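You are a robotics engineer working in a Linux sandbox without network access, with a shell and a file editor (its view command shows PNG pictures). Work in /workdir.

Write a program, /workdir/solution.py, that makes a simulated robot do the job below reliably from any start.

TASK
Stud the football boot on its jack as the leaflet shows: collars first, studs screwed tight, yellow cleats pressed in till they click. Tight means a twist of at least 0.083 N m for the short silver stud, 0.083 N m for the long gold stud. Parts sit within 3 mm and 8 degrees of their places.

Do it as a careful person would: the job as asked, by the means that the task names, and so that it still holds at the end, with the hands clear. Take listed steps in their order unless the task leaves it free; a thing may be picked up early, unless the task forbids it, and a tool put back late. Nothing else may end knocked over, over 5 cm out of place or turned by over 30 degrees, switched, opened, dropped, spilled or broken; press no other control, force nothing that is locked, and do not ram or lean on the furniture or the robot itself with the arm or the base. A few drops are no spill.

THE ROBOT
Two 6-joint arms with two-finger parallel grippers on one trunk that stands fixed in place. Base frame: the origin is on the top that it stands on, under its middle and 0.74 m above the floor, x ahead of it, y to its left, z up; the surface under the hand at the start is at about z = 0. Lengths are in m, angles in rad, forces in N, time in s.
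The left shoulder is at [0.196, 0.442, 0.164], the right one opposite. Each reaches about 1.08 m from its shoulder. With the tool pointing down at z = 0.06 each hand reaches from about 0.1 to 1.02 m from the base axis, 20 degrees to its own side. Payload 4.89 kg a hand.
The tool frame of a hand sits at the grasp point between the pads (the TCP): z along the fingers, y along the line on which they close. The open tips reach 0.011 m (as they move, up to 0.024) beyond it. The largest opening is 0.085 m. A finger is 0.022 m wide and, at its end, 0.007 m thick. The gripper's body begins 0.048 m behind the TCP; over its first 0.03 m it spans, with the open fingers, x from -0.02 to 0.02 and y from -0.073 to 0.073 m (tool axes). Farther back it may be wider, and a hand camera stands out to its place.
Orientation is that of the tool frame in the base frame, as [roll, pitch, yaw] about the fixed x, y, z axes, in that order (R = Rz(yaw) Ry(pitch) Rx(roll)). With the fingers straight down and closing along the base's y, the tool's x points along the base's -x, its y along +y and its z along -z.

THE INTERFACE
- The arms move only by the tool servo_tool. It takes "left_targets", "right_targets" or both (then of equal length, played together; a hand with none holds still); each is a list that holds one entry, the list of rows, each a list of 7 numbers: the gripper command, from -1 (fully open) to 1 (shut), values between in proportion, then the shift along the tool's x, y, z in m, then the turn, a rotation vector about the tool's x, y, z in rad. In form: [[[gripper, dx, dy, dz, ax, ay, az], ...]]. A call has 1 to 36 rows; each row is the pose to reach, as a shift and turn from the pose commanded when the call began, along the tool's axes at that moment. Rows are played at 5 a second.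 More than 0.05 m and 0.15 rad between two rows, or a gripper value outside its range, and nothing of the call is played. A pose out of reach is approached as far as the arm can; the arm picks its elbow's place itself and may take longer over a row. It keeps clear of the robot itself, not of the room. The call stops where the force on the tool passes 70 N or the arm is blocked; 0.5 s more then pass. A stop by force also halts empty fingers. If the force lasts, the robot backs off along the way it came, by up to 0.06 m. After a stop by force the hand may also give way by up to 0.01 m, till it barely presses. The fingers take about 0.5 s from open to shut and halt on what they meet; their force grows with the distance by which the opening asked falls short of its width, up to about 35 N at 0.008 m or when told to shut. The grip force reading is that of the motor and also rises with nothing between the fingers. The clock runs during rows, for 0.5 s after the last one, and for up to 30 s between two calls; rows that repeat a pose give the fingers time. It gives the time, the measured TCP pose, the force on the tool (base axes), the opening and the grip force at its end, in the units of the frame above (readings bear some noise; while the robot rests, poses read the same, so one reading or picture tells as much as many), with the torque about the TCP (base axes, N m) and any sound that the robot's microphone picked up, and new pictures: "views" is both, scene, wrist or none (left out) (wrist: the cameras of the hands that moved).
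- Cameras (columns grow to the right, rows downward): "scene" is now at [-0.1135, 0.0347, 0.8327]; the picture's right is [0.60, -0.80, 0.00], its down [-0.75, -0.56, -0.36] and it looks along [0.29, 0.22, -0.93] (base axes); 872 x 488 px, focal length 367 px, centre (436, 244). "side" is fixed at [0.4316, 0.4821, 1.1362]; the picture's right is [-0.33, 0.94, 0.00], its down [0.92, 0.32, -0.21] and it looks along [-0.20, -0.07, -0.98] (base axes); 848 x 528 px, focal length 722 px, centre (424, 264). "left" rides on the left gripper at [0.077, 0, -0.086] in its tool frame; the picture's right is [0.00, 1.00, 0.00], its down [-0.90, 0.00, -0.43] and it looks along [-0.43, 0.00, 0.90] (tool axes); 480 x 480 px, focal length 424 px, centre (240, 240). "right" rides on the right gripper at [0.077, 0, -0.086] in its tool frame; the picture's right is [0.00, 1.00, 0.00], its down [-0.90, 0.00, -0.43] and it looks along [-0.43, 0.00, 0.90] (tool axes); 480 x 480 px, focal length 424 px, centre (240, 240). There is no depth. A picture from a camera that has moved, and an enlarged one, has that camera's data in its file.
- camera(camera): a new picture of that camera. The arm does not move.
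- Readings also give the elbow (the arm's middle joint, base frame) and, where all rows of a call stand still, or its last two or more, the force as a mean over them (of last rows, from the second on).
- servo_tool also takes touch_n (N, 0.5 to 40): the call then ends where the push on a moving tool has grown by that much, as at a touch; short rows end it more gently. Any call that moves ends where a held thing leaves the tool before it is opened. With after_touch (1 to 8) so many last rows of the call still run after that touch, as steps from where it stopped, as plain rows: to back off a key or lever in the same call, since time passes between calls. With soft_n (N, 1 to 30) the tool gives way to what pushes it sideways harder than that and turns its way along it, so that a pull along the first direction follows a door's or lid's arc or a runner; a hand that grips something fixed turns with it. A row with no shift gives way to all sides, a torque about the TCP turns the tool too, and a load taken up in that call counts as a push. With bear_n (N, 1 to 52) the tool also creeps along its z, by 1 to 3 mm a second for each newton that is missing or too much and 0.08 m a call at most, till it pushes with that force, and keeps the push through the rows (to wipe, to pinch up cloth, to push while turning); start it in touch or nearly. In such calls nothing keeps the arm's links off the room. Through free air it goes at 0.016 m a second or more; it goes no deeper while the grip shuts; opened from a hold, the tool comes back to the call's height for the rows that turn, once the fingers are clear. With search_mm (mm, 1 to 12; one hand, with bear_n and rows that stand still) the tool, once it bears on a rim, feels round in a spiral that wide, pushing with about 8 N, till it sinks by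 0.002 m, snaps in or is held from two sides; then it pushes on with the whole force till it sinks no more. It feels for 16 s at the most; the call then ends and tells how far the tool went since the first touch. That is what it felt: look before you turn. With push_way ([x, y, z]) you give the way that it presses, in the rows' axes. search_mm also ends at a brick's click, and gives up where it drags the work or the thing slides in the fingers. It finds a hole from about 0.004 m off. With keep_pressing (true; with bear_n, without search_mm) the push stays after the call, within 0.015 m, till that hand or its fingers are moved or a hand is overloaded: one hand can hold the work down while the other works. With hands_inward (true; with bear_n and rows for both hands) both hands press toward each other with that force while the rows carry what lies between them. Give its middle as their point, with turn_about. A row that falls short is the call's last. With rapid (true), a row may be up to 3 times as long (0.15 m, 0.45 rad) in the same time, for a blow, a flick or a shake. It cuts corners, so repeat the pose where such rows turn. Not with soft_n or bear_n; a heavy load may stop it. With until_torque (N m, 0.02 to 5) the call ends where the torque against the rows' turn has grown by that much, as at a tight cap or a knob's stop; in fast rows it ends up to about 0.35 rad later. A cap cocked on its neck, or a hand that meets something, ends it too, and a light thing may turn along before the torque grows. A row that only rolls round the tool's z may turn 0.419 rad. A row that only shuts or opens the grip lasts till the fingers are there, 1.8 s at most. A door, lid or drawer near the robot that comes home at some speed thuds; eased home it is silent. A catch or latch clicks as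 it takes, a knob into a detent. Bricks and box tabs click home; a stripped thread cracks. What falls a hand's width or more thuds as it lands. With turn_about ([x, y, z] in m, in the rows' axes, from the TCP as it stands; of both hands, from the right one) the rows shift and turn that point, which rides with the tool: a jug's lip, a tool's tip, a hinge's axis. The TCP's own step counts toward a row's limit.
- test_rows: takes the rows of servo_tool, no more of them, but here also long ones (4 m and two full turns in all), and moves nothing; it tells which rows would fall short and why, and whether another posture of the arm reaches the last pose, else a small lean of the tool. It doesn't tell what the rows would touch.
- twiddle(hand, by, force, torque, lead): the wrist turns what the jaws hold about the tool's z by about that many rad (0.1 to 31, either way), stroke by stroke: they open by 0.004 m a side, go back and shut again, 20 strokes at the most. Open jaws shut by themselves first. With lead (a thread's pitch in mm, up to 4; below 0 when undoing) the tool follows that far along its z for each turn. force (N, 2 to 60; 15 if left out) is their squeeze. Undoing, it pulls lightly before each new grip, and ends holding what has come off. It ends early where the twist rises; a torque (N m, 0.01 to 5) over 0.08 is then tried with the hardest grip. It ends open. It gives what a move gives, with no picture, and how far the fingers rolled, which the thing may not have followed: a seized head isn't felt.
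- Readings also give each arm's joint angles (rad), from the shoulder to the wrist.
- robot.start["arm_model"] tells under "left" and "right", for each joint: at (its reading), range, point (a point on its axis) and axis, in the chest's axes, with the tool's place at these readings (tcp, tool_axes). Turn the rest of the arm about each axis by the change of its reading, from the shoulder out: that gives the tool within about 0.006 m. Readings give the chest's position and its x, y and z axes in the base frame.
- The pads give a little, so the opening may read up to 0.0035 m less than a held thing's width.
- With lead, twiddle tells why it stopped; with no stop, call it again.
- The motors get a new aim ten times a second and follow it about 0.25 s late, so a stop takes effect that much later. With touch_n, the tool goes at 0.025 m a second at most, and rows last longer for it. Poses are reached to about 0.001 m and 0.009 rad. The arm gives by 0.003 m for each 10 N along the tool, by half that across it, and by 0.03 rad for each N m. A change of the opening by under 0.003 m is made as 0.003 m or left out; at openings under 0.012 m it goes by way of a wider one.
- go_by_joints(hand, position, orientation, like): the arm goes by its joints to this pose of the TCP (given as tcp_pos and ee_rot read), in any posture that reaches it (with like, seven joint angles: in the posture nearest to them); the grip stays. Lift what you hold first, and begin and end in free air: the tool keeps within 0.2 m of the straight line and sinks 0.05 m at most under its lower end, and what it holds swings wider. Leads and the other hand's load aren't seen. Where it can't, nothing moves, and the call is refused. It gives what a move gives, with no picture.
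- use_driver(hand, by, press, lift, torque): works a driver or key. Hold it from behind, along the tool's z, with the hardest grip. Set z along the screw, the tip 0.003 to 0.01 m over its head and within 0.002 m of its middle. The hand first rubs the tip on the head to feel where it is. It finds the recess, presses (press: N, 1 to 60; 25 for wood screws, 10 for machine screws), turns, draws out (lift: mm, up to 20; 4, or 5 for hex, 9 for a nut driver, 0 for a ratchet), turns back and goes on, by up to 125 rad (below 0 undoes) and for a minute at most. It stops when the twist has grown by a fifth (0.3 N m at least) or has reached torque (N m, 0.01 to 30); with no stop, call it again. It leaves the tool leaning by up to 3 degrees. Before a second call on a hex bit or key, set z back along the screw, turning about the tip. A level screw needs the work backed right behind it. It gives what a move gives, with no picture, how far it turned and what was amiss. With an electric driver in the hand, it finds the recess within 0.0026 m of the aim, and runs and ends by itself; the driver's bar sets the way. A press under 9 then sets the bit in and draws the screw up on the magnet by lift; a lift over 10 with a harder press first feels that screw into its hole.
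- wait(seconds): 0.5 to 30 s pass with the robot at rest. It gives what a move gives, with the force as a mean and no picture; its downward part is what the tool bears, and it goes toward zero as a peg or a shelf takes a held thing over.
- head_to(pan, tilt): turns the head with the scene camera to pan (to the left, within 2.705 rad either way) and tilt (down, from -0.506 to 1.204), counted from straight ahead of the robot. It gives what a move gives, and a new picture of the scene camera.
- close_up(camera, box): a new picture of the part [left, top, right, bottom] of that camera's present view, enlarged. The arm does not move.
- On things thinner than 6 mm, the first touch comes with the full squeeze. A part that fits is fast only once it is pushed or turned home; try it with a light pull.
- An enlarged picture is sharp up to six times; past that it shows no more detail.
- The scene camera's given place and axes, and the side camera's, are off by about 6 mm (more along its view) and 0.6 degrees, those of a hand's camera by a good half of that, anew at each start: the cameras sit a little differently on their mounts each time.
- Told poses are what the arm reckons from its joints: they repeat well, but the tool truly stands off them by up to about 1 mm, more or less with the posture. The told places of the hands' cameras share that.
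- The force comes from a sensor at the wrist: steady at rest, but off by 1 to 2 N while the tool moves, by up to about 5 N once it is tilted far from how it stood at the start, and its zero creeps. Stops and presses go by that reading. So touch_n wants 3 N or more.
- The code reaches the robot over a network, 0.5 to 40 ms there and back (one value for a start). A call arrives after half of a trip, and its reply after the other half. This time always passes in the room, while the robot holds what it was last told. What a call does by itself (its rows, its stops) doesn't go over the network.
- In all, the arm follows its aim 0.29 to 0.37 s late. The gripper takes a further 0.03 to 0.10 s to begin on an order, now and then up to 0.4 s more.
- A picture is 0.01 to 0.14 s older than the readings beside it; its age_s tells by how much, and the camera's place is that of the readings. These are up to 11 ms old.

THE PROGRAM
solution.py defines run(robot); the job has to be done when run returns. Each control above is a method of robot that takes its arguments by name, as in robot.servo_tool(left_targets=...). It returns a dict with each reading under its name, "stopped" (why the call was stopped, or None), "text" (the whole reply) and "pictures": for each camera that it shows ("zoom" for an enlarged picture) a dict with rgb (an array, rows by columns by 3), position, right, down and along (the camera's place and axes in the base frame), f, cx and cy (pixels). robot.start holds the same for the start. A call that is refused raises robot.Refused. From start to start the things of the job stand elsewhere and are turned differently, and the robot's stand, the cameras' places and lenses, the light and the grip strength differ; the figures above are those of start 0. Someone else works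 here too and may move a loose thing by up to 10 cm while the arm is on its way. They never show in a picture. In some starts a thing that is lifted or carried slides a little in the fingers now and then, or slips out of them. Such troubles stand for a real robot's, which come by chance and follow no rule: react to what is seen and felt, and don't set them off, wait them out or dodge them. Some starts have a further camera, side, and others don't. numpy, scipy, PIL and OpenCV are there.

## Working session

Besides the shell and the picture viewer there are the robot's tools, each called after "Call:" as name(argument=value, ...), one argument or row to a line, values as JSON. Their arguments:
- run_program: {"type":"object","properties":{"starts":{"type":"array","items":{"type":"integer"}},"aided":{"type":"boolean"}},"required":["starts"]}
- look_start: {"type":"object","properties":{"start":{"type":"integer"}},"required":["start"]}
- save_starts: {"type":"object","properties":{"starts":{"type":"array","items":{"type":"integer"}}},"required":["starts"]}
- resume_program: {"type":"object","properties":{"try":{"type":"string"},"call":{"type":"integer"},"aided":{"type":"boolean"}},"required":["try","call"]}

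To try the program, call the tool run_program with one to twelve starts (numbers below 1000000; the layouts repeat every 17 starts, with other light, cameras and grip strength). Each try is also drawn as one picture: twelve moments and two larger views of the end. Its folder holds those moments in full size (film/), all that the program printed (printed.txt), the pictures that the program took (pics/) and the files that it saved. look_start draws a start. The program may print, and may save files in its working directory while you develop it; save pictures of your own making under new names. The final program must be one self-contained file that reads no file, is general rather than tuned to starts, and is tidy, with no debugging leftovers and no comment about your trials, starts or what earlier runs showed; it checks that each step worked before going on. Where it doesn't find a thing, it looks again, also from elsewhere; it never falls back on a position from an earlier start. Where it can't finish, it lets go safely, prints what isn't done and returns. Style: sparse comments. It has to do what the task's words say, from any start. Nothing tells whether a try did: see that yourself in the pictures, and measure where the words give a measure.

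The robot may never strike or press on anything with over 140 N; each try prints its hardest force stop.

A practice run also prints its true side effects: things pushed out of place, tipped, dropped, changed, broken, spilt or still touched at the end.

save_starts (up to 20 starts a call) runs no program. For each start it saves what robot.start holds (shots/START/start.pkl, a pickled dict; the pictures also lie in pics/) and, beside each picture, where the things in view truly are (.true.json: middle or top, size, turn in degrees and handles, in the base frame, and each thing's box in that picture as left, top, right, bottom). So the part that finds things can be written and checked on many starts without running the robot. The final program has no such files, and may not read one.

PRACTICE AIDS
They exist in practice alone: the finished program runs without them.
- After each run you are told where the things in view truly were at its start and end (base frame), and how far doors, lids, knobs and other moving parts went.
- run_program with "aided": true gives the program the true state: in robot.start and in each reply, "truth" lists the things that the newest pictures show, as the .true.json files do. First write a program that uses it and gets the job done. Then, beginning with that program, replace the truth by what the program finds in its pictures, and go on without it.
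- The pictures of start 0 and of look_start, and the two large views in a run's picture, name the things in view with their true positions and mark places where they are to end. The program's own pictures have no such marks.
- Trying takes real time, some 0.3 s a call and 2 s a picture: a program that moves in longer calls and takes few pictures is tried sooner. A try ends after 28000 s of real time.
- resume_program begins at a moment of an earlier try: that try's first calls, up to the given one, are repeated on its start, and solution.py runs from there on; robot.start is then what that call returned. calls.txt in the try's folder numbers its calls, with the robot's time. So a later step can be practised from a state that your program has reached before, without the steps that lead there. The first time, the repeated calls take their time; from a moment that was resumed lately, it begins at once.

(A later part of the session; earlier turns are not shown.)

Call:
run_program(
  starts=[137,138,139,140,141,142],
)

```text
start 137: the program ran to its end; ended at 2390 s after 1508 calls; force stops 0; side effects: none; picture: runs/050_start137/film.png
truly, at the start (base frame, m): red stud collar middle [0.335, 0.44, 0.02], turned -90.0 degrees; red stud collar middle [0.344, 0.475, 0.012], turned -87.0 degrees; red stud collar middle [0.335, 0.54, 0.02], turned -90.0 degrees; red stud collar middle [0.395, 0.44, 0.02], turned -90.0 degrees; red stud collar middle [0.395, 0.49, 0.02], turned -90.0 degrees; red stud collar middle [0.378, 0.538, 0.012], turned -100.0 degrees; short silver stud middle [0.249, 0.316, 0.006], turned 136.0 degrees; short silver stud middle [0.197, 0.023, 0.006], turned 56.0 degrees; short silver stud middle [0.456, -0.128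, 0.006], turned -2.0 degrees; short silver stud middle [0.16, -0.037, 0.006], turned -94.0 degrees; long gold stud middle [0.272, 0.266, 0.006], turned 172.0 degrees; long gold stud middle [0.209, 0.162, 0.006], turned 48.0 degrees; yellow cleat middle [0.498, 0.207, 0.004], turned -109.0 degrees; yellow cleat middle [0.376, 0.135, 0.004], turned 146.0 degrees; leaflet middle [0.635, 0.234, 0.133], turned -90.0 degrees; small brush wheel middle [0.395, -0.205, 0.017], turned -90.0 degrees
truly, at the end (base frame, m): red stud collar middle [0.379, 0.224, 0.122], turned -57.0 degrees; red stud collar middle [0.428, 0.174, 0.122], turned 56.0 degrees; red stud collar middle [0.431, 0.224, 0.122], turned -39.0 degrees; red stud collar middle [0.421, 0.334, 0.122], turned -146.0 degrees; red stud collar middle [0.389, 0.334, 0.122], turned -145.0 degrees; red stud collar middle [0.386, 0.174, 0.122], turned 175.0 degrees; short silver stud middle [0.379, 0.224, 0.125], turned 155.0 degrees; short silver stud middle [0.431, 0.224, 0.125], turned 49.0 degrees; short silver stud middle [0.386, 0.174, 0.125], turned -82.0 degrees; short silver stud middle [0.429, 0.174, 0.125], turned 98.0 degrees; long gold stud middle [0.388, 0.334, 0.128], turned 21.0 degrees; long gold stud middle [0.422, 0.334, 0.128], turned 141.0 degrees; yellow cleat middle [0.406, 0.199, 0.121], turned -90.0 degrees; yellow cleat middle [0.409, 0.144, 0.121], turned -90.0 degrees
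Held up: a yellow cleat is not where it should be
The boot is studded.

start 138: the program ran to its end; ended at 2375 s after 1480 calls; force stops 0; side effects: none; picture: runs/050_start138/film.png
truly, at the start (base frame, m): red stud collar middle [0.285, 0.44, 0.02], turned -90.0 degrees; red stud collar middle [0.298, 0.496, 0.016], turned -93.0 degrees; red stud collar middle [0.304, 0.542, 0.012], turned -92.0 degrees; red stud collar middle [0.345, 0.44, 0.02], turned -90.0 degrees; red stud collar middle [0.346, 0.489, 0.02], turned -83.0 degrees; red stud collar middle [0.342, 0.525, 0.016], turned -95.0 degrees; short silver stud middle [0.2, 0.079, 0.006], turned 95.0 degrees; short silver stud middle [0.206, 0.228, 0.006], turned -37.0 degrees; short silver stud middle [0.088, 0.008, 0.006], turned 117.0 degrees; short silver stud middle [0.22, 0.015, 0.006], turned 134.0 degrees; long gold stud middle [0.326, 0.132, 0.006], turned 68.0 degrees; long gold stud middle [0.399, -0.113, 0.006], turned -61.0 degrees; yellow cleat middle [0.464, -0.086, 0.004], turned -174.0 degrees; yellow cleat middle [0.415, 0.178, 0.004], turned 32.0 degrees; leaflet middle [0.591, 0.242, 0.133], turned -89.0 degrees; small brush wheel middle [0.345, -0.205, 0.017], turned -90.0 degrees
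truly, at the end (base frame, m): red stud collar middle [0.329, 0.224, 0.122], turned -13.0 degrees; red stud collar middle [0.381, 0.224, 0.122], turned -39.0 degrees; red stud collar middle [0.335, 0.174, 0.122], turned 144.0 degrees; red stud collar middle [0.339, 0.334, 0.122], turned -158.0 degrees; red stud collar middle [0.372, 0.334, 0.122], turned -33.0 degrees; red stud collar middle [0.379, 0.174, 0.122], turned -108.0 degrees; short silver stud middle [0.379, 0.174, 0.125], turned -160.0 degrees; short silver stud middle [0.381, 0.224, 0.125], turned -129.0 degrees; short silver stud middle [0.336, 0.174, 0.125], turned 53.0 degrees; short silver stud middle [0.329, 0.224, 0.125], turned 170.0 degrees; long gold stud middle [0.338, 0.334, 0.128], turned 15.0 degrees; long gold stud middle [0.372, 0.334, 0.128], turned -39.0 degrees; yellow cleat middle [0.356, 0.199, 0.121], turned -91.0 degrees; yellow cleat middle [0.359, 0.144, 0.121], turned -88.0 degrees
Held up: stopped in row 3 (left hand): the held thing left the tool; the commanded pose is now the measured one
The boot is studded.

start 139: the program ran to its end; ended at 2255 s after 1368 calls; force stops 0; side effects: none; picture: runs/050_start139/film.png
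truly, at the start (base frame, m): red stud collar middle [0.285, 0.19, 0.02], turned -90.0 degrees; red stud collar middle [0.284, 0.241, 0.02], turned -86.0 degrees; red stud collar middle [0.285, 0.29, 0.02], turned -90.0 degrees; red stud collar middle [0.328, 0.186, 0.012], turned -87.0 degrees; red stud collar middle [0.326, 0.234, 0.012], turned -81.0 degrees; red stud collar middle [0.342, 0.277, 0.016], turned -83.0 degrees; short silver stud middle [0.102, -0.193, 0.006], turned -121.0 degrees; short silver stud middle [0.534, -0.278, 0.006], turned -20.0 degrees; short silver stud middle [0.188, -0.171, 0.006], turned -130.0 degrees; short silver stud middle [0.23, 0.014, 0.006], turned -121.0 degrees; long gold stud middle [0.347, -0.381, 0.006], turned 13.0 degrees; long gold stud middle [0.273, -0.044, 0.006], turned -86.0 degrees; yellow cleat middle [0.25, -0.135, 0.004], turned -47.0 degrees; yellow cleat middle [0.436, -0.045, 0.004], turned -164.0 degrees; leaflet middle [0.588, 0.019, 0.133], turned -88.0 degrees
truly, at the end (base frame, m): red stud collar middle [0.338, 0.084, 0.122], turned -98.0 degrees; red stud collar middle [0.372, 0.084, 0.122], turned -94.0 degrees; red stud collar middle [0.329, -0.027, 0.122], turned 18.0 degrees; red stud collar middle [0.336, -0.076, 0.122], turned 159.0 degrees; red stud collar middle [0.378, -0.076, 0.122], turned 166.0 degrees; red stud collar middle [0.381, -0.026, 0.122], turned 102.0 degrees; short silver stud middle [0.329, -0.026, 0.125], turned -73.0 degrees; short silver stud middle [0.378, -0.076, 0.125], turned -133.0 degrees; short silver stud middle [0.381, -0.026, 0.125], turned 105.0 degrees; short silver stud middle [0.335, -0.076, 0.125], turned 134.0 degrees; long gold stud middle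 [0.338, 0.084, 0.128], turned -47.0 degrees; long gold stud middle [0.372, 0.084, 0.128], turned -40.0 degrees; yellow cleat middle [0.356, -0.051, 0.121], turned 90.0 degrees; yellow cleat middle [0.359, -0.106, 0.121], turned -90.0 degrees
Held up: a short silver stud is not where it should be
Held up: the fingers missed a short silver stud
The boot is studded.

start 140: the program ran to its end; ended at 2353 s after 1354 calls; force stops 0; side effects: none; picture: runs/050_start140/film.png
truly, at the start (base frame, m): red stud collar middle [0.335, 0.24, 0.02], turned -90.0 degrees; red stud collar middle [0.336, 0.289, 0.02], turned -86.0 degrees; red stud collar middle [0.351, 0.34, 0.015], turned -85.0 degrees; red stud collar middle [0.373, 0.247, 0.012], turned -107.0 degrees; red stud collar middle [0.395, 0.29, 0.02], turned -90.0 degrees; red stud collar middle [0.395, 0.34, 0.02], turned -90.0 degrees; short silver stud middle [0.256, -0.211, 0.006], turned 65.0 degrees; short silver stud middle [0.243, 0.053, 0.006], turned -64.0 degrees; short silver stud middle [0.308, -0.043, 0.006], turned -49.0 degrees; short silver stud middle [0.551, -0.177, 0.006], turned -169.0 degrees; long gold stud middle [0.19, 0.082, 0.006], turned 112.0 degrees; long gold stud middle [0.53, -0.227, 0.006], turned -8.0 degrees; yellow cleat middle [0.584, -0.267, 0.004], turned -77.0 degrees; yellow cleat middle [0.471, -0.033, 0.004], turned 162.0 degrees; leaflet middle [0.619, 0.067, 0.133], turned -91.0 degrees; small brush wheel middle [0.395, -0.405, 0.017], turned -90.0 degrees
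truly, at the end (base frame, m): red stud collar middle [0.388, 0.134, 0.122], turned -149.0 degrees; red stud collar middle [0.379, 0.024, 0.122], turned -57.0 degrees; red stud collar middle [0.386, -0.026, 0.122], turned -179.0 degrees; red stud collar middle [0.428, -0.026, 0.122], turned 172.0 degrees; red stud collar middle [0.431, 0.024, 0.122], turned -66.0 degrees; red stud collar middle [0.422, 0.134, 0.122], turned -143.0 degrees; short silver stud middle [0.385, -0.026, 0.125], turned -50.0 degrees; short silver stud middle [0.431, 0.024, 0.125], turned -106.0 degrees; short silver stud middle [0.428, -0.026, 0.125], turned -77.0 degrees; short silver stud middle [0.379, 0.024, 0.125], turned 43.0 degrees; long gold stud middle [0.422, 0.134, 0.128], turned -49.0 degrees; long gold stud middle [0.388, 0.134, 0.128], turned -45.0 degrees; yellow cleat middle [0.406, -0.001, 0.121], turned -89.0 degrees; yellow cleat middle [0.409, -0.056, 0.121], turned -90.0 degrees
Held up: a long gold stud is not where it should be
The boot is studded.

start 141: the program ran to its end; ended at 984 s after 456 calls; force stops 0; side effects: fb stud1 is still touched; fb blade0 is still touched; picture: runs/050_start141/film.png
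truly, at the start (base frame, m): red stud collar middle [0.299, 0.492, 0.016], turned -88.0 degrees; red stud collar middle [0.306, 0.536, 0.012], turned -99.0 degrees; red stud collar middle [0.281, 0.576, 0.016], turned -84.0 degrees; red stud collar middle [0.345, 0.49, 0.02], turned -90.0 degrees; red stud collar middle [0.345, 0.54, 0.02], turned -90.0 degrees; red stud collar middle [0.345, 0.59, 0.02], turned -90.0 degrees; short silver stud middle [0.233, 0.265, 0.006], turned -7.0 degrees; short silver stud middle [0.464, -0.033, 0.006], turned -120.0 degrees; short silver stud middle [0.51, 0.062, 0.006], turned -178.0 degrees; short silver stud middle [0.443, 0.187, 0.006], turned -139.0 degrees; long gold stud middle [0.113, 0.045, 0.006], turned -173.0 degrees; long gold stud middle [0.409, 0.235, 0.006], turned -12.0 degrees; yellow cleat middle [0.397, 0.186, 0.004], turned 17.0 degrees; yellow cleat middle [0.455, 0.299, 0.004], turned 95.0 degrees; small brush wheel middle [0.345, -0.155, 0.017], turned -90.0 degrees
truly, at the end (base frame, m): red stud collar middle [0.299, 0.492, 0.016], turned -88.0 degrees; red stud collar middle [0.306, 0.536, 0.012], turned -99.0 degrees; red stud collar middle [0.281, 0.576, 0.016], turned -84.0 degrees; red stud collar middle [0.345, 0.49, 0.02], turned -90.0 degrees; red stud collar middle [0.345, 0.54, 0.02], turned -90.0 degrees; red stud collar middle [0.345, 0.59, 0.02], turned -90.0 degrees; short silver stud middle [0.344, 0.01, 0.016], turned 105.0 degrees; short silver stud middle [0.286, 0.055, 0.039], turned -106.0 degrees; short silver stud middle [0.345, 0.06, 0.016], turned -89.0 degrees; short silver stud middle [0.285, 0.11, 0.016], turned -149.0 degrees; long gold stud middle [0.28, 0.026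, 0.022], turned 47.0 degrees; long gold stud middle [0.344, 0.111, 0.019], turned 175.0 degrees; yellow cleat middle [0.29, 0.043, 0.026], turned 12.0 degrees; yellow cleat middle [0.405, 0.084, 0.019], turned -91.0 degrees; small brush wheel middle [0.345, -0.155, 0.017], turned -90.0 degrees; steel flange middle [0.225, -0.18, 0.004], turned -90.0 degrees
Held up: stopped in row 14 (left hand): the held thing left the tool; the commanded pose is now the measured one
Held up: the fingers met something
Held up: the fingers met something
Held up: the fingers met something
Held up: the arm was held up
Held up: no room to put the part
Held up: no room to put the part
Held up: no room to put the part
Held up: no room to put the part
Held up: no room to put the part
Held up: no room to put the part
Held up: no room to put the part
Held up: no room to put the part
Held up: no room to put the part
Held up: no room to put the part
Held up: no room to put the part
Held up: no room to put the part
Held up: no room to put the part
Held up: no room to put the part
Held up: no room to put the part
Held up: no room to put the part
Held up: no room to put the part
Held up: no room to put the part
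Held up: no room to put the part
Held up: no room to put the part
Held up: no room to put the part
Held up: no room to put the part
Held up: no room to put the part
Held up: no room to put the part
Held up: no room to put the part
Held up: no room to put the part
Held up: no room to put the part
Held up: no room to put the part
Held up: no room to put the part
Held up: no room to put the part
Held up: no room to put the part
Held up: no room to put the part
Held up: no room to put the part
Held up: no room to put the part
Held up: no room to put the part
Not done: 6 of 6 red collars, 4 of 4 short silver studs, 2 of 2 long gold studs, 2 of 2 yellow cleats

start 142: the program ran to its end; ended at 2258 s after 1367 calls; force stops 0; side effects: none; picture: runs/050_start142/film.png
truly, at the start (base frame, m): red stud collar middle [0.306, 0.404, 0.012], turned -92.0 degrees; red stud collar middle [0.308, 0.452, 0.012], turned -97.0 degrees; red stud collar middle [0.306, 0.491, 0.012], turned -83.0 degrees; red stud collar middle [0.345, 0.39, 0.02], turned -90.0 degrees; red stud collar middle [0.345, 0.44, 0.02], turned -90.0 degrees; red stud collar middle [0.345, 0.49, 0.02], turned -90.0 degrees; short silver stud middle [0.286, 0.098, 0.006], turned 74.0 degrees; short silver stud middle [0.239, 0.127, 0.006], turned -64.0 degrees; short silver stud middle [0.135, 0.005, 0.006], turned -78.0 degrees; short silver stud middle [0.208, 0.061, 0.006], turned -43.0 degrees; long gold stud middle [0.403, 0.092, 0.006], turned -122.0 degrees; long gold stud middle [0.588, -0.049, 0.006], turned -27.0 degrees; yellow cleat middle [0.45, 0.034, 0.004], turned 79.0 degrees; yellow cleat middle [0.366, -0.156, 0.004], turned -46.0 degrees; leaflet middle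 [0.59, 0.219, 0.133], turned -89.0 degrees; small brush wheel middle [0.345, -0.255, 0.017], turned -90.0 degrees
truly, at the end (base frame, m): red stud collar middle [0.379, 0.124, 0.122], turned 122.0 degrees; red stud collar middle [0.329, 0.174, 0.122], turned -49.0 degrees; red stud collar middle [0.336, 0.124, 0.122], turned -163.0 degrees; red stud collar middle [0.372, 0.284, 0.122], turned -54.0 degrees; red stud collar middle [0.382, 0.174, 0.122], turned 172.0 degrees; red stud collar middle [0.338, 0.284, 0.122], turned -97.0 degrees; short silver stud middle [0.336, 0.124, 0.125], turned 116.0 degrees; short silver stud middle [0.381, 0.174, 0.125], turned 144.0 degrees; short silver stud middle [0.329, 0.174, 0.125], turned 110.0 degrees; short silver stud middle [0.379, 0.124, 0.125], turned 21.0 degrees; long gold stud middle [0.372, 0.284, 0.128], turned -160.0 degrees; yellow cleat middle [0.359, 0.094, 0.121], turned -90.0 degrees; yellow cleat middle [0.356, 0.149, 0.121], turned -90.0 degrees
The boot is studded.
```

View /workdir/runs/050_start141/film.png

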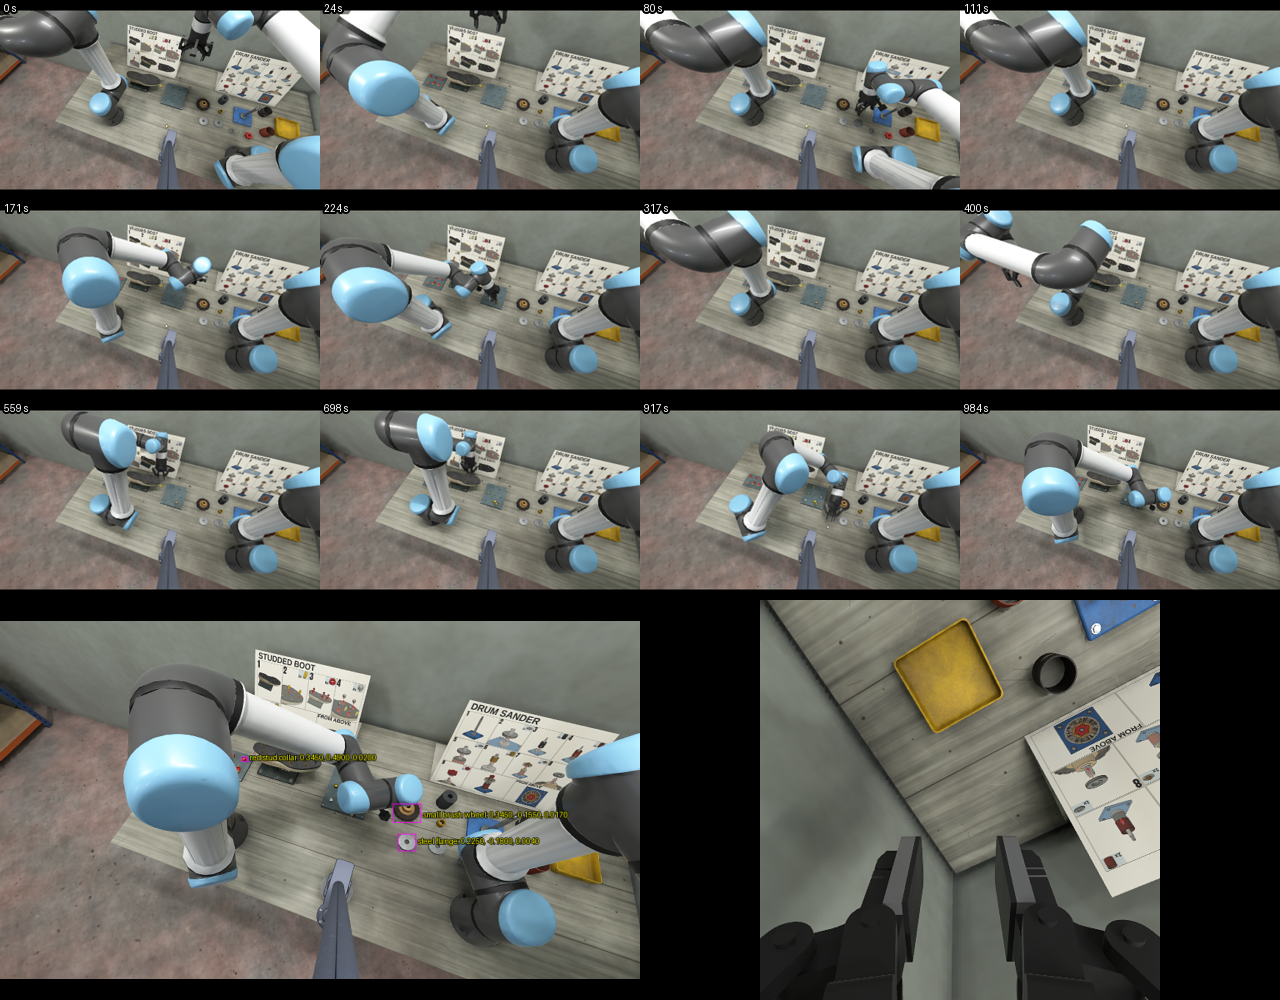

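View /workdir/runs/050_start142/film.png

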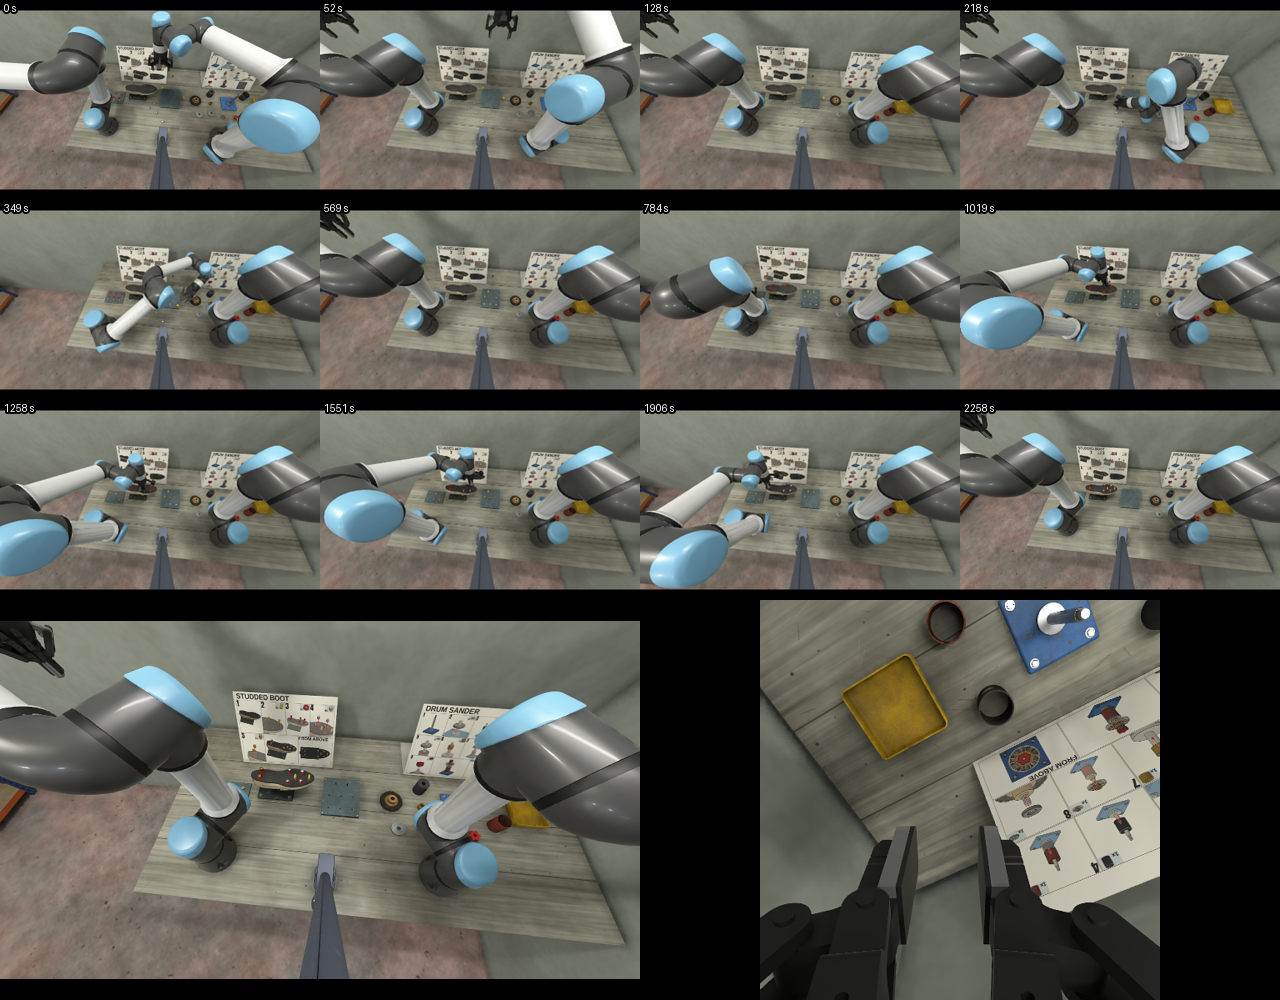

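```bash
cd /workdir && cp solution.py my/final_050.py; cat lib/k_carry.py lib/m_job.py
```

```text
# ---------------------------------------------------------------- carrying

class Carrier(Worker):
    def goals(self, seats, part):
        return [Goal(T, T[2, 3], seat) for seat in seats if part.kind in seat.kinds and self.bench.vacant(seat, part)
                for T in seat.poses()]

    def best_goal(self, hand, grasp, width, goals, blocks):
        tools = np.array([goal.T @ grasp for goal in goals])
        tools[:, 2, 3] += release_pose(goals[0], grasp, width + PLAY)[1]
        costs = way_costs(hand.name, tools, width + PLAY, blocks) + self.effort(hand, tools, 0.5)
        costs += [goal.cost for goal in goals]
        return costs.min(), goals[costs.argmin()]

    def plan(self, part, goals, limit=np.inf, tilts=TILTS, jaws=None, margin=MARGIN, **pads):
        """The easiest way to take a part such that it can be put at one of the goals; None if there is none."""
        floor, options, plans = self.bench.floor(part), [], []
        blocks = {hand: self.blocks(hand, part) for hand in self.hands}
        for T, jaw in itertools.product(part.twins(), part.kind.jaws if jaws is None else jaws) if goals else ():
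            found = holds(Part(part.kind, T), floor, jaw, goals[0], tilts, **pads)
            width, tools = np.ptp(part.kind.shape.corners @ jaw), np.array([T @ grasp for _, grasp in found])
            for hand in self.hands if found else ():
                costs = way_costs(hand.name, tools, width + PLAY, blocks[hand], margin)
                if costs.min() < np.inf:
                    costs += view_costs(tools, part.middle(), blocks[hand]) + self.effort(hand, tools)
                    options += [Plan(cost + own, hand, T, grasp, width) for cost, (own, grasp) in zip(costs, found)]
        for plan in sorted(options, key=lambda plan: plan.cost)[:80]:
            if plan.cost >= limit or plans and (len(plans) > 3 or plan.cost > plans[0].cost):
                break
            cost = plan.cost + self.best_goal(plan.hand, plan.grasp, plan.width, goals, blocks[plan.hand])[0]
            plans += [plan._replace(cost=cost)] * int(cost < limit)
        return min(plans, key=lambda plan: plan.cost, default=None)

    def places(self, part, R, onward):
        """Free places to lay a part in this attitude, from which it is easily taken on to one of the onward goals."""
        kind = part.kind
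        laid = [(kind.laid(turn(yaw * DEG * Z) @ R, point), point[2])
                for point in self.bench.free_points(part) for yaw in range(0, 360, 30)]
        poses, costs = np.array([T for T, _ in laid]), np.full(len(laid), np.inf)
        for hand in self.hands if laid and onward else ():
            blocks, level = self.blocks(hand, part), abs(kind.jaws @ R[2])
            for jaw in kind.jaws[level < level.min() + 0.01][::5 if kind is COLLAR and R[2, 2] > 0.99 else 1]:
                width = np.ptp(kind.shape.corners @ jaw)
                found = holds(Part(kind, poses[0]), laid[0][1], jaw, onward[0], TILTS)
                for own, grasp in sorted(found, key=lambda hold: hold[0])[:3]:
                    own += self.best_goal(hand, grasp, width, onward, blocks)[0]
                    if own < np.inf:
                        costs = np.minimum(costs, own + way_costs(hand.name, poses @ grasp, width + PLAY, blocks))
        return [Goal(*laid[i], None, costs[i] - costs.min()) for i in costs.argsort()[:40] if costs[i] < np.inf]

    def forget(self, part):
        """Has a part looked for anew."""
        self.bench.parts.remove(part)
        self.lost.append(part.middle())

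    def recheck(self, hand, part, view=None):
        """Measures a part anew in a close picture, unless it is hidden there."""
        def offset(T):
            return norm((seen.T - T)[:2, 3])

        view, kind, seat = view or hand.zoom(part.middle(), 0.03), part.kind, part.seat
        view.screens += self.bench.screens(part)
        if not len(part.outline(view)):
            return
        spins = (0,) if kind is COLLAR else range(-30, 30, 10) if seat and kind in STUDS else (0, -8, 8)
        poses = [pose(part.T[:3, 3], turn(spin * DEG * Z) @ part.T[:3, :3]) for spin in spins]
        seen = sight(kind, poses, view, 0.005, seat)
        on_end = abs(part.T[2, 2]) > 0.8 and not seat
        if on_end and (kind is COLLAR or offset(part.T) > 1.5 * MM or not seen.shows(view)):
            poses += [kind.laid(R, self.bench.below(part.middle())) for R in kind.rests if abs(R[2, 2]) > 0.99]
            seen = sight(kind, poses, view, 0.005)
        shown = seen.shows(view)
        if not seat:
            self.bench.settle(seen, view)
        elif seat.below:
            points = view.on_level(view.project(seen.T[:3, 3]), seat.T[2, 3] + np.arange(7)[:, None] * MM)
            seen.T[:3, 3] = min(points, key=lambda point: norm(point[:2] - seat.T[:2, 3]))
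        note('recheck', part.kind.name[:7], np.round(np.multiply(getattr(seen, 'stat', 0), 100)), (seen.T - part.T)[:3, 3] / MM, gap(seen.T, part.T)[1] / DEG)
        if not shown or seat and (min(offset(seat.T), offset(part.T)) > 2.5 * MM or seen.T[2, 2] < 0.985):
            self.forget(part)
            raise Trouble(f'a {kind.name} is not where it should be')
        part.T = seen.T

    def take(self, part, goals, **ways):
        """Shuts a hand on a part; gives that hand, or None if no grasp suits the goals."""
        plan = self.plan(part, goals, **ways)
        for _ in range(4):
            if plan is None:
                return None
            hand, before = plan.hand, back(plan.T @ plan.grasp, STANDOFF)
            self.trying = (hand.name, plan.T @ plan.grasp)
            self.travel(hand, before, plan.width + PLAY)
            self.recheck(hand, part)
            plan = self.plan(part, goals, **ways)
            if plan and plan.hand is hand:
                distance, angle = gap(before, back(plan.T @ plan.grasp, STANDOFF))
                if distance + 0.05 * angle < 0.03:
                    break
        else:
            raise Trouble('no steady grasp')
        part.T, tool = plan.T, plan.T @ plan.grasp
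        self.trying = (hand.name, tool)
        self.travel(hand, back(tool, STANDOFF), plan.width + PLAY)
        if hand.feel(tool):
            if gap(hand.at(), tool)[0] > 3 * MM:
                raise Trouble('the fingers met something')
            hand.go(shifted(hand.aim, MM * Z))
        hand.clasp(plan.width)
        note('pick', hand.name, 'cost', plan.cost, 'tilt', np.arcsin(tool[2, 0]) / DEG, 'w', plan.width / MM, hand.width() / MM, hand.read('ft_force'))
        if hand.empty() or goals[0].seat and abs(hand.width() - plan.width) > 4.5 * MM:
            self.forget(part)
            raise Trouble(f'the fingers missed a {part.kind.name}')
        hand.part, hand.source = part, Goal(part.T, self.bench.floor(part), part.seat)
        hand.hold = inverse(hand.at()) @ part.T
        hand.hold[1, 3] = inverse(plan.grasp)[1, 3]
        part.seat = self.trying = None
        return hand

    def slides(self, part):
        """Ways to draw a part toward the open with the shut fingertips on it, as (cost, hand, tool pose, shift)."""
        corners, others = apply(part.T, part.kind.shape.corners), self.bench.blocks(part)
        top, balls = corners[corners[:, 2] > corners[:, 2].max() - MM].mean(0), gripper_balls(0)
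        balls[PAD_BALLS:, 3] += MARGIN
        tools = np.array([pose(top + R @ (np.sign(R[2].round(2)) * (11 * MM, 7 * MM, tip_of(0))), R)
                          for yaw, tilt, roll in itertools.product(range(0, 360, 15), range(0, 76, 15), range(4))
                          for R in [down(yaw * DEG, tilt * DEG) @ turn(roll * 90 * DEG * Z)]])
        shifts = [shift for length in (0.03, 0.06) for shift in ring(length, 0, 24)
                  for path in [corners + 2 * MM * Z + np.linspace(0, 1, 12)[:, None, None] * shift]
                  if min(block.distance(path).min() for block in others) > -0.5 * MM]
        funnel = np.array([(0, 0, 0.035, 0.03), (0, 0, 0.08, 0.06), (0, 0, 0.13, 0.08)])
        cramped = [-min((block.distance(top + shift + funnel[:, :3]) - funnel[:, 3]).min() for block in others)
                   for shift in shifts]
        for hand in self.hands:
            def costs(poses, shift, *outs):
                least, crowding = zip(*[arm_room(hand.name, [back(shifted(T, shift), out) for T in poses], balls,
                                                 self.blocks(hand, part)) for out in outs])
                return np.where(np.min(least, 0) > 0.7 * MM, np.mean(crowding, 0), np.inf)

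            first = costs(tools, 0, 0) + costs(tools, 3 * MM * Z, 0, 0.02, STANDOFF) + self.effort(hand, tools)
            best = [i for i in first.argsort()[:60] if first[i] < np.inf]
            for shift, own in zip(shifts, cramped) if best else ():
                total = first[best] + costs(tools[best], shift / 2, 0) + costs(tools[best], shift, 0, STANDOFF)
                if total.min() < np.inf:
                    yield total.min() + 150 * max(own, -0.01), hand, tools[best][total.argmin()], shift

    def slide(self, part, hand, tool, shift):
        self.travel(hand, back(shifted(tool, 3 * MM * Z), STANDOFF), 0)
        if hand.feel(shifted(tool, 3 * MM * Z)):
            raise Trouble('the fingers met something')
        hand.push(hand.bear(hand.aim) + 5, tool[2, 3] - 5 * MM)
        note('slide', hand.name, tool[:3, 2] * 10, (hand.at() - tool)[:3, 3] / MM, hand.read('mean force'), shift / MM)
        hand.play(line(hand.aim, shifted(hand.aim, shift), 4 * MM), touch_n=20)
        note('slid', (hand.at() - tool)[:3, 3] / MM, hand.read('ft_force'))
        part.T = shifted(part.T, (hand.aim - tool)[:3, 3] * [1, 1, 0])
        hand.go(shifted(hand.aim, 6 * MM * Z))
        hand.go(back(hand.aim, STANDOFF), 0.015)

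    def check_hold(self, hand, view):
        """Measures how the part sits in the fingers, but for its distance from the camera."""
        part, tool = hand.part, hand.at()
        held, shape, fits = tool @ hand.hold, part.kind.shape, []
        middle = apply(held, part.kind.middle)
        near, ray = view.around(middle, 0.028, 0.2 * MM), unit(middle - view.eye)
        across = unit(np.cross(tool[:3, 1], ray))
        axes = np.c_[across, np.cross(ray, across), ray]
        for spin, slide in itertools.product((0, -15, 15, 30) if part.kind in STUDS else (0,), (0, -2, 2, -4, 4)):
            T = shifted(held, slide * MM * across) @ pose(R=turn(spin * DEG * Z))
            T = refine([(shape, near)], T, [MM, 0.5 * MM, 0, 0.03, 0.08, 0.03], axes, (8, 5, 3, 2))
            fits.append((match(shape, T, near) - np.dot(gap(T @ pose(R=turn(-spin * DEG * Z)), held), (10, 0.1)), T))
        part.T = max(fits, key=lambda fit: fit[0])[1]
        hold = inverse(tool) @ part.T
        note('hold', match(shape, part.T, near), (hold - hand.hold)[:3, 3] / MM, turn_of(hold[:3, :3] @ hand.hold[:3, :3].T) / DEG, hand.width() / MM)
        hand.hold = hold

    def find_seat(self, hand, seat, view):
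        """How far a seat is from where it was taken to be, across the line of sight."""
        view.screens.append(hand.part.block())
        place = seat.below or seat
        quality, T = locate(seat.mark, [place.T], view, 0.003, [2 * MM, 2 * MM, 0, 0, 0, 0])
        shift, ray = T[:3, 3] - place.T[:3, 3], unit(T[:3, 3] - view.eye)
        note('seat', quality, (shift - shift @ ray * ray) / MM)
        if seat.below:
            self.recheck(hand, self.bench.on(seat.below), view)
        return (shift - shift @ ray * ray) * (quality > 0.6)

    def aim(self, hand, goals):
        """Brings the held part near the best goal; gives that, the tool's pose for it and how far this is raised."""
        part, opening = hand.part, hand.width() + PLAY
        for _ in range(3):
            cost, goal = self.best_goal(hand, inverse(hand.hold), hand.width(), goals, self.blocks(hand))
            if cost == np.inf:
                break
            first, lift = release_pose(goal, inverse(hand.hold), opening)
            self.trying = (hand.name, first)
            self.travel(hand, back(shifted(first, RISE * Z), STANDOFF))
            if goal.seat is None:
                return goal, first, lift
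            view = hand.zoom([goal.T[:3, 3], apply(hand.aim @ hand.hold, part.kind.middle)], 0.025)
            self.check_hold(hand, view)
            shift = self.find_seat(hand, goal.seat, view)
            spins = [shifted(goal.T, shift) @ pose(R=turn(spin * DEG * Z)) for spin in range(-40, 41, 2)
                     if spin == 0 or part.kind is not CLEAT]
            goal = goal._replace(T=min(spins, key=lambda T: gap(T, part.T)[1]), floor=goal.floor + shift[2])
            tool, lift = release_pose(goal, inverse(hand.hold), opening)
            if gap(tool, first)[1] < 0.1:
                return goal, tool, lift
        raise Trouble('no room to put the part')

    def lower(self, hand, tool, depth):
        """Lowers a part this deep into its seat; where it bears on the rim, tries again a little aside."""
        for T in probes(tool):
            above = shifted(T, (depth + 2.5 * MM) * Z)
            hand.go(above, 0.02)
            idle = hand.bear(above)
            push = hand.bear(shifted(T, max(depth - 3.5 * MM, -0.5 * MM) * Z)) - idle
            note('probe', (T - tool)[:3, 3] / MM, push, (hand.at() - hand.aim)[:3, 3] / MM)
            if push < 4:
                return T
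            hand.go(above)
        raise Trouble('a part does not go into its seat')

    def release(self, hand, goal):
        part = hand.part
        part.T, part.seat, hand.part = goal.T, goal.seat, None
        hand.grip(hand.width() + PLAY)
        hand.go(back(hand.aim, STANDOFF), 0.015)
        return part

    def put(self, hand, goals):
        """Puts the held part at one of the goals, and looks that it is there."""
        goal, tool, lift = self.aim(hand, goals)
        if goal.seat:
            try:
                hand.bear(shifted(self.lower(hand, tool, hand.part.kind.depth - lift), -0.5 * MM * Z))
            except Trouble:
                self.lost.append(goal.T[:3, 3])  # a stray part may lie on the seat
                raise
        else:
            hand.go(shifted(tool, RISE * Z), 0.015)
            hand.feel(tool)
        note('put', 'lift', lift / MM, (hand.at() - tool)[:3, 3] / MM, hand.read('ft_force'), 'tilt', np.arcsin(tool[2, 0]) / DEG, goal.T[:3, 3] / MM)
        part = self.release(hand, goal)
        if goal.seat:
            self.recheck(hand, part)
        else:
            self.forget(part)
        self.trying = None
        return part


# ----------------------------------------------------------------- the job

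AWKWARD, PATIENCE = 8, 40


class Job(Fitter):
    def look_round(self, point):
        """Looks for a part where it was last, and then round there."""
        spot, known = self.bench.below(point) + 6 * MM * Z, len(self.bench.parts)
        self.inspect(spot)
        if len(self.bench.parts) == known:
            self.hunt([self.wide(self.overlook(spot, 0.36))], 5)

    def search(self):
        """Looks over the bench again from other places, and then into what these didn't show."""
        bench, (x, y) = self.bench, self.chance.uniform(-0.05, 0.03, 2)
        ys = [T[1, 3] for T in (bench.holder, bench.tray)]
        views = self.sweep(np.linspace(max(ys) + 0.07, min(ys) - 0.1, 4) + y, (0.22 + x, 0.39 + x), 0)
        self.hunt(views, 16)
        hidden = bench.below(ground(*BENCH, 0.02, 0.02).reshape(-1, 3).astype(float)) + 6 * MM * Z
        hidden = hidden[(np.min([block.distance(hidden) for block in bench.screens()], 0) > 4 * MM)
                        & (norm(hidden - bench.boot[:3, 3], axis=1) < 0.4)]
        for _ in range(8):
            for view in views:
                hidden = hidden[~view.sees(hidden, 10, bench.screens())]
            if not (len(hidden) and bench.missing()):
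                break
            with suppress(Trouble):
                views = [self.wide(self.overlook(self.chance.choice(hidden), 0.3))]
                self.hunt(views, 3)
        self.vain_searches += bool(bench.missing())
        note('searched', len(bench.missing()))

    def move_on(self, parts, seats):
        """Takes the handiest of some loose parts to a seat, or else lays one such that this can be done next."""
        limit = AWKWARD + 1.5 * max(self.relays - 1, 0)
        plans = [(self.plan(part, self.goals(seats, part), limit), part) for part in parts if not part.stages()]
        plans = [(plan.cost, part) for plan, part in plans if plan]
        part = min(plans, key=lambda plan: plan[0])[1] if plans else parts[0]
        goals = self.goals(seats, part)
        note('---', part.kind.name, part.middle() / MM, 'direct' if plans else 'relay', len(part.stages()))
        for R in part.stages():
            goals = self.places(part, R, goals)
        hand = self.take(part, goals, limit=limit + 1)
        for goals, ways in () if hand else self.detours(part, goals):
            if hand := self.take(part, goals, **ways):
                break
        if not hand:
            self.stuck.append(part.middle())
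            for block in self.bench.others:
                block.trim(apply(part.T, part.kind.shape.corners))
            if ways := list(self.slides(part)):
                self.slide(part, *min(ways, key=lambda way: way[0])[1:])
            self.forget(part)
            raise Trouble(f'a {part.kind.name} is out of reach')
        hand.lift()
        self.relays = 0 if self.put(hand, goals).seat else self.relays + 1

    def detours(self, part, goals):
        """Other goals for a part that can't be taken straight to these, each with a way to take it."""
        places = self.places(part, part.T[:3, :3], goals)
        if self.relays and not places:
            yield self.anywhere(part, np.eye(3)), {}
        places = places or self.anywhere(part, part.T[:3, :3])
        for ways in any_ways(part):
            yield places, ways

    def anywhere(self, part, R, cost=0):
        return [Goal(part.kind.laid(turn(yaw * DEG * Z) @ R, point), point[2], None, cost)
                for point in self.bench.free_points(part) for yaw in range(0, 360, 45)]

    def set_down(self, hand):
        """Puts the held part back where it came from, or else on a free place."""
        source = [hand.source] * (hand.source.seat not in self.bench.seats)
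        self.put(hand, source + self.anywhere(hand.part, hand.source.T[:3, :3], 3))

    def step(self):
        """Does the next thing; tells whether there was any."""
        bench = self.bench
        if bench is None:
            self.hunt(self.survey(), 40)
            return True
        loose = [part for part in bench.parts
                 if part.seat is None and sum(norm(point - part.middle()) < 0.01 for point in self.stuck) < 3]
        at_hand = {part.kind for part in bench.parts if part.seat and not part.seat.fast} - {COLLAR}
        unfinished = [seat for seat in bench.seats
                      if seat.kinds[0] in at_hand and not seat.fast and (not seat.below or bench.on(seat.below))]
        if holding := [hand for hand in self.hands if hand.part]:
            self.set_down(holding[0])
        elif self.lost:
            self.look_round(self.lost.pop())
        elif bench.missing() and self.vain_searches < (1 if loose else 5):
            self.search()
        elif lying := [part for part in loose if part.kind is not COLLAR]:
            self.move_on(lying, bench.stands)
        elif loose:
            self.move_on(loose, bench.seats)
        elif unfinished:
            self.fit([seat for seat in unfinished if seat.kinds == unfinished[0].kinds])
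        else:
            return False
        return True

    def recover(self):
        """After a trouble: notes what was tried and what was lost, and frees the empty hands."""
        self.troubles += 1
        self.shunned += [self.trying] * (self.trying is not None)
        self.trying = None
        for hand in self.hands:
            if hand.part and hand.empty():
                hand.part.T = hand.at() @ hand.hold
                self.forget(hand.part)
                hand.part = None
            with suppress(Trouble):
                if not (hand.part or hand.empty()) and hand.opening < hand.width() - 2 * MM:
                    hand.grip(hand.width() + PLAY)
                retreat = back(hand.aim, STANDOFF)
                here, behind = arm_room(hand.name, [hand.aim, retreat], hand.balls(), self.blocks(hand))[0]
                if here < 0.015 and behind > max(here, 0) and not hand.part:
                    hand.go(retreat, 0.015)

    def clear_away(self):
        """Lets go of what is held, and takes the hands out of the way."""
        for _, hand in itertools.product(range(3), sorted(self.hands, key=lambda hand: hand.part is None)):
            try:
                if hand.part:
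                    self.set_down(hand)
                self.park(hand)
            except FAULTS:
                self.recover()

    def undone(self):
        if self.bench is None:
            return ['everything: the holder, the tray or the boot was not found']
        left = [seat.kinds[0] for seat in self.bench.seats
                if not (self.bench.on(seat) if seat.kinds == (COLLAR,) else seat.fast)]
        return [f'{left.count(kind)} of {kind.count} {kind.name}s' for kind in KINDS if kind in left]

    def work(self):
        for _ in range(200):
            save(self)  # DEV
            try:
                if self.troubles >= PATIENCE or not self.step():
                    break
            except FAULTS as fault:
                print('Held up:', fault)
                note('TROUBLE', str(fault)[:90]); isinstance(fault, Trouble) or traceback.print_exc()
                self.recover()
        self.clear_away()
        undone = self.undone()
        print('Not done: ' + ', '.join(undone) if undone else 'The boot is studded.')


def run(robot):
    Job(robot).work()
```

```bash
cd /workdir && ls runs/050_start142/film runs/050_start142/pics | tail -40; cat runs/050_start141/calls.txt | cut -c1-220 | tail -130
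```

```text
416_zoom.json
416_zoom.png
422_zoom.json
422_zoom.png
429_zoom.json
429_zoom.png
432_zoom.json
432_zoom.png
439_zoom.json
439_zoom.png
446_zoom.json
446_zoom.png
449_zoom.json
449_zoom.png
455_zoom.json
455_zoom.png
472_zoom.json
472_zoom.png
475_zoom.json
475_zoom.png
481_zoom.json
481_zoom.png
489_zoom.json
489_zoom.png
493_zoom.json
493_zoom.png
500_zoom.json
500_zoom.png
641_zoom.json
641_zoom.png
647_zoom.json
647_zoom.png
803_zoom.json
803_zoom.png
810_zoom.json
810_zoom.png
933_zoom.json
933_zoom.png
939_zoom.json
939_zoom.png
327 724.0 s servo_tool
328 731.6 s servo_tool
329 731.6 s close_up
330 733.1 s servo_tool
331 736.3 s servo_tool
332 738.1 s servo_tool
333 739.3 s servo_tool
334 743.1 s servo_tool
335 743.1 s close_up
336 744.6 s servo_tool
337 745.8 s servo_tool
338 747.2 s servo_tool
339 748.4 s servo_tool
340 749.8 s servo_tool
341 751.2 s servo_tool
342 751.2 s close_up
343 760.4 s servo_tool
344 761.6 s servo_tool
345 766.3 s servo_tool
346 766.3 s close_up
347 768.5 s servo_tool
348 771.6 s servo_tool
349 773.6 s servo_tool
350 774.8 s servo_tool
351 780.4 s servo_tool
352 781.7 s servo_tool
353 783.1 s servo_tool
354 784.5 s servo_tool
355 785.9 s servo_tool
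356 787.8 s servo_tool
357 787.8 s close_up
358 791.8 s servo_tool
359 796.8 s servo_tool
360 796.8 s close_up
361 799.0 s servo_tool
362 802.2 s servo_tool
363 804.2 s servo_tool
364 805.4 s servo_tool
365 809.5 s servo_tool
366 809.5 s close_up
367 811.1 s servo_tool
368 812.3 s servo_tool
369 813.7 s servo_tool
370 814.9 s servo_tool
371 816.3 s servo_tool
372 817.7 s servo_tool
373 818.7 s servo_tool
374 818.7 s close_up
375 826.4 s servo_tool
376 826.4 s close_up
377 828.5 s servo_tool
378 831.7 s servo_tool
379 833.7 s servo_tool
380 834.9 s servo_tool
381 839.7 s servo_tool
382 840.7 s servo_tool
383 842.3 s servo_tool
384 843.7 s servo_tool
385 845.1 s servo_tool
386 846.5 s servo_tool
387 848.8 s servo_tool
388 848.8 s close_up
389 854.6 s servo_tool
390 854.6 s close_up
391 857.6 s servo_tool
392 860.8 s servo_tool
393 862.4 s servo_tool
394 863.8 s servo_tool
395 868.0 s servo_tool
396 868.0 s close_up
397 869.7 s servo_tool
398 870.9 s servo_tool
399 872.3 s servo_tool
400 873.5 s servo_tool
401 874.9 s servo_tool
402 876.3 s servo_tool
403 876.3 s close_up
404 880.5 s servo_tool
405 883.9 s servo_tool
406 883.9 s close_up
407 886.1 s servo_tool
408 889.3 s servo_tool
409 890.9 s servo_tool
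410 892.1 s servo_tool
411 896.6 s servo_tool
412 898.0 s servo_tool
413 899.5 s servo_tool
414 900.8 s servo_tool
415 902.2 s servo_tool
416 904.5 s servo_tool
417 904.5 s close_up
418 909.5 s servo_tool
419 914.6 s servo_tool
420 914.6 s close_up
421 917.3 s servo_tool
422 920.5 s servo_tool
423 922.5 s servo_tool
424 923.7 s servo_tool
425 928.7 s servo_tool
426 928.7 s close_up
427 930.5 s servo_tool
428 931.7 s servo_tool
429 933.1 s servo_tool
430 934.3 s servo_tool
431 935.7 s servo_tool
432 937.1 s servo_tool
433 937.1 s close_up
434 941.9 s servo_tool
435 941.9 s close_up
436 944.2 s servo_tool
437 947.5 s servo_tool
438 949.4 s servo_tool
439 950.9 s servo_tool
440 954.7 s servo_tool
441 956.1 s servo_tool
442 957.5 s servo_tool
443 958.9 s servo_tool
444 960.3 s servo_tool
445 962.7 s servo_tool
446 962.7 s close_up
447 968.0 s servo_tool
448 968.0 s close_up
449 970.4 s servo_tool
450 973.6 s servo_tool
451 975.6 s servo_tool
452 976.8 s servo_tool
453 981.1 s servo_tool
454 981.1 s close_up
455 982.8 s servo_tool
456 983.8 s servo_tool
```

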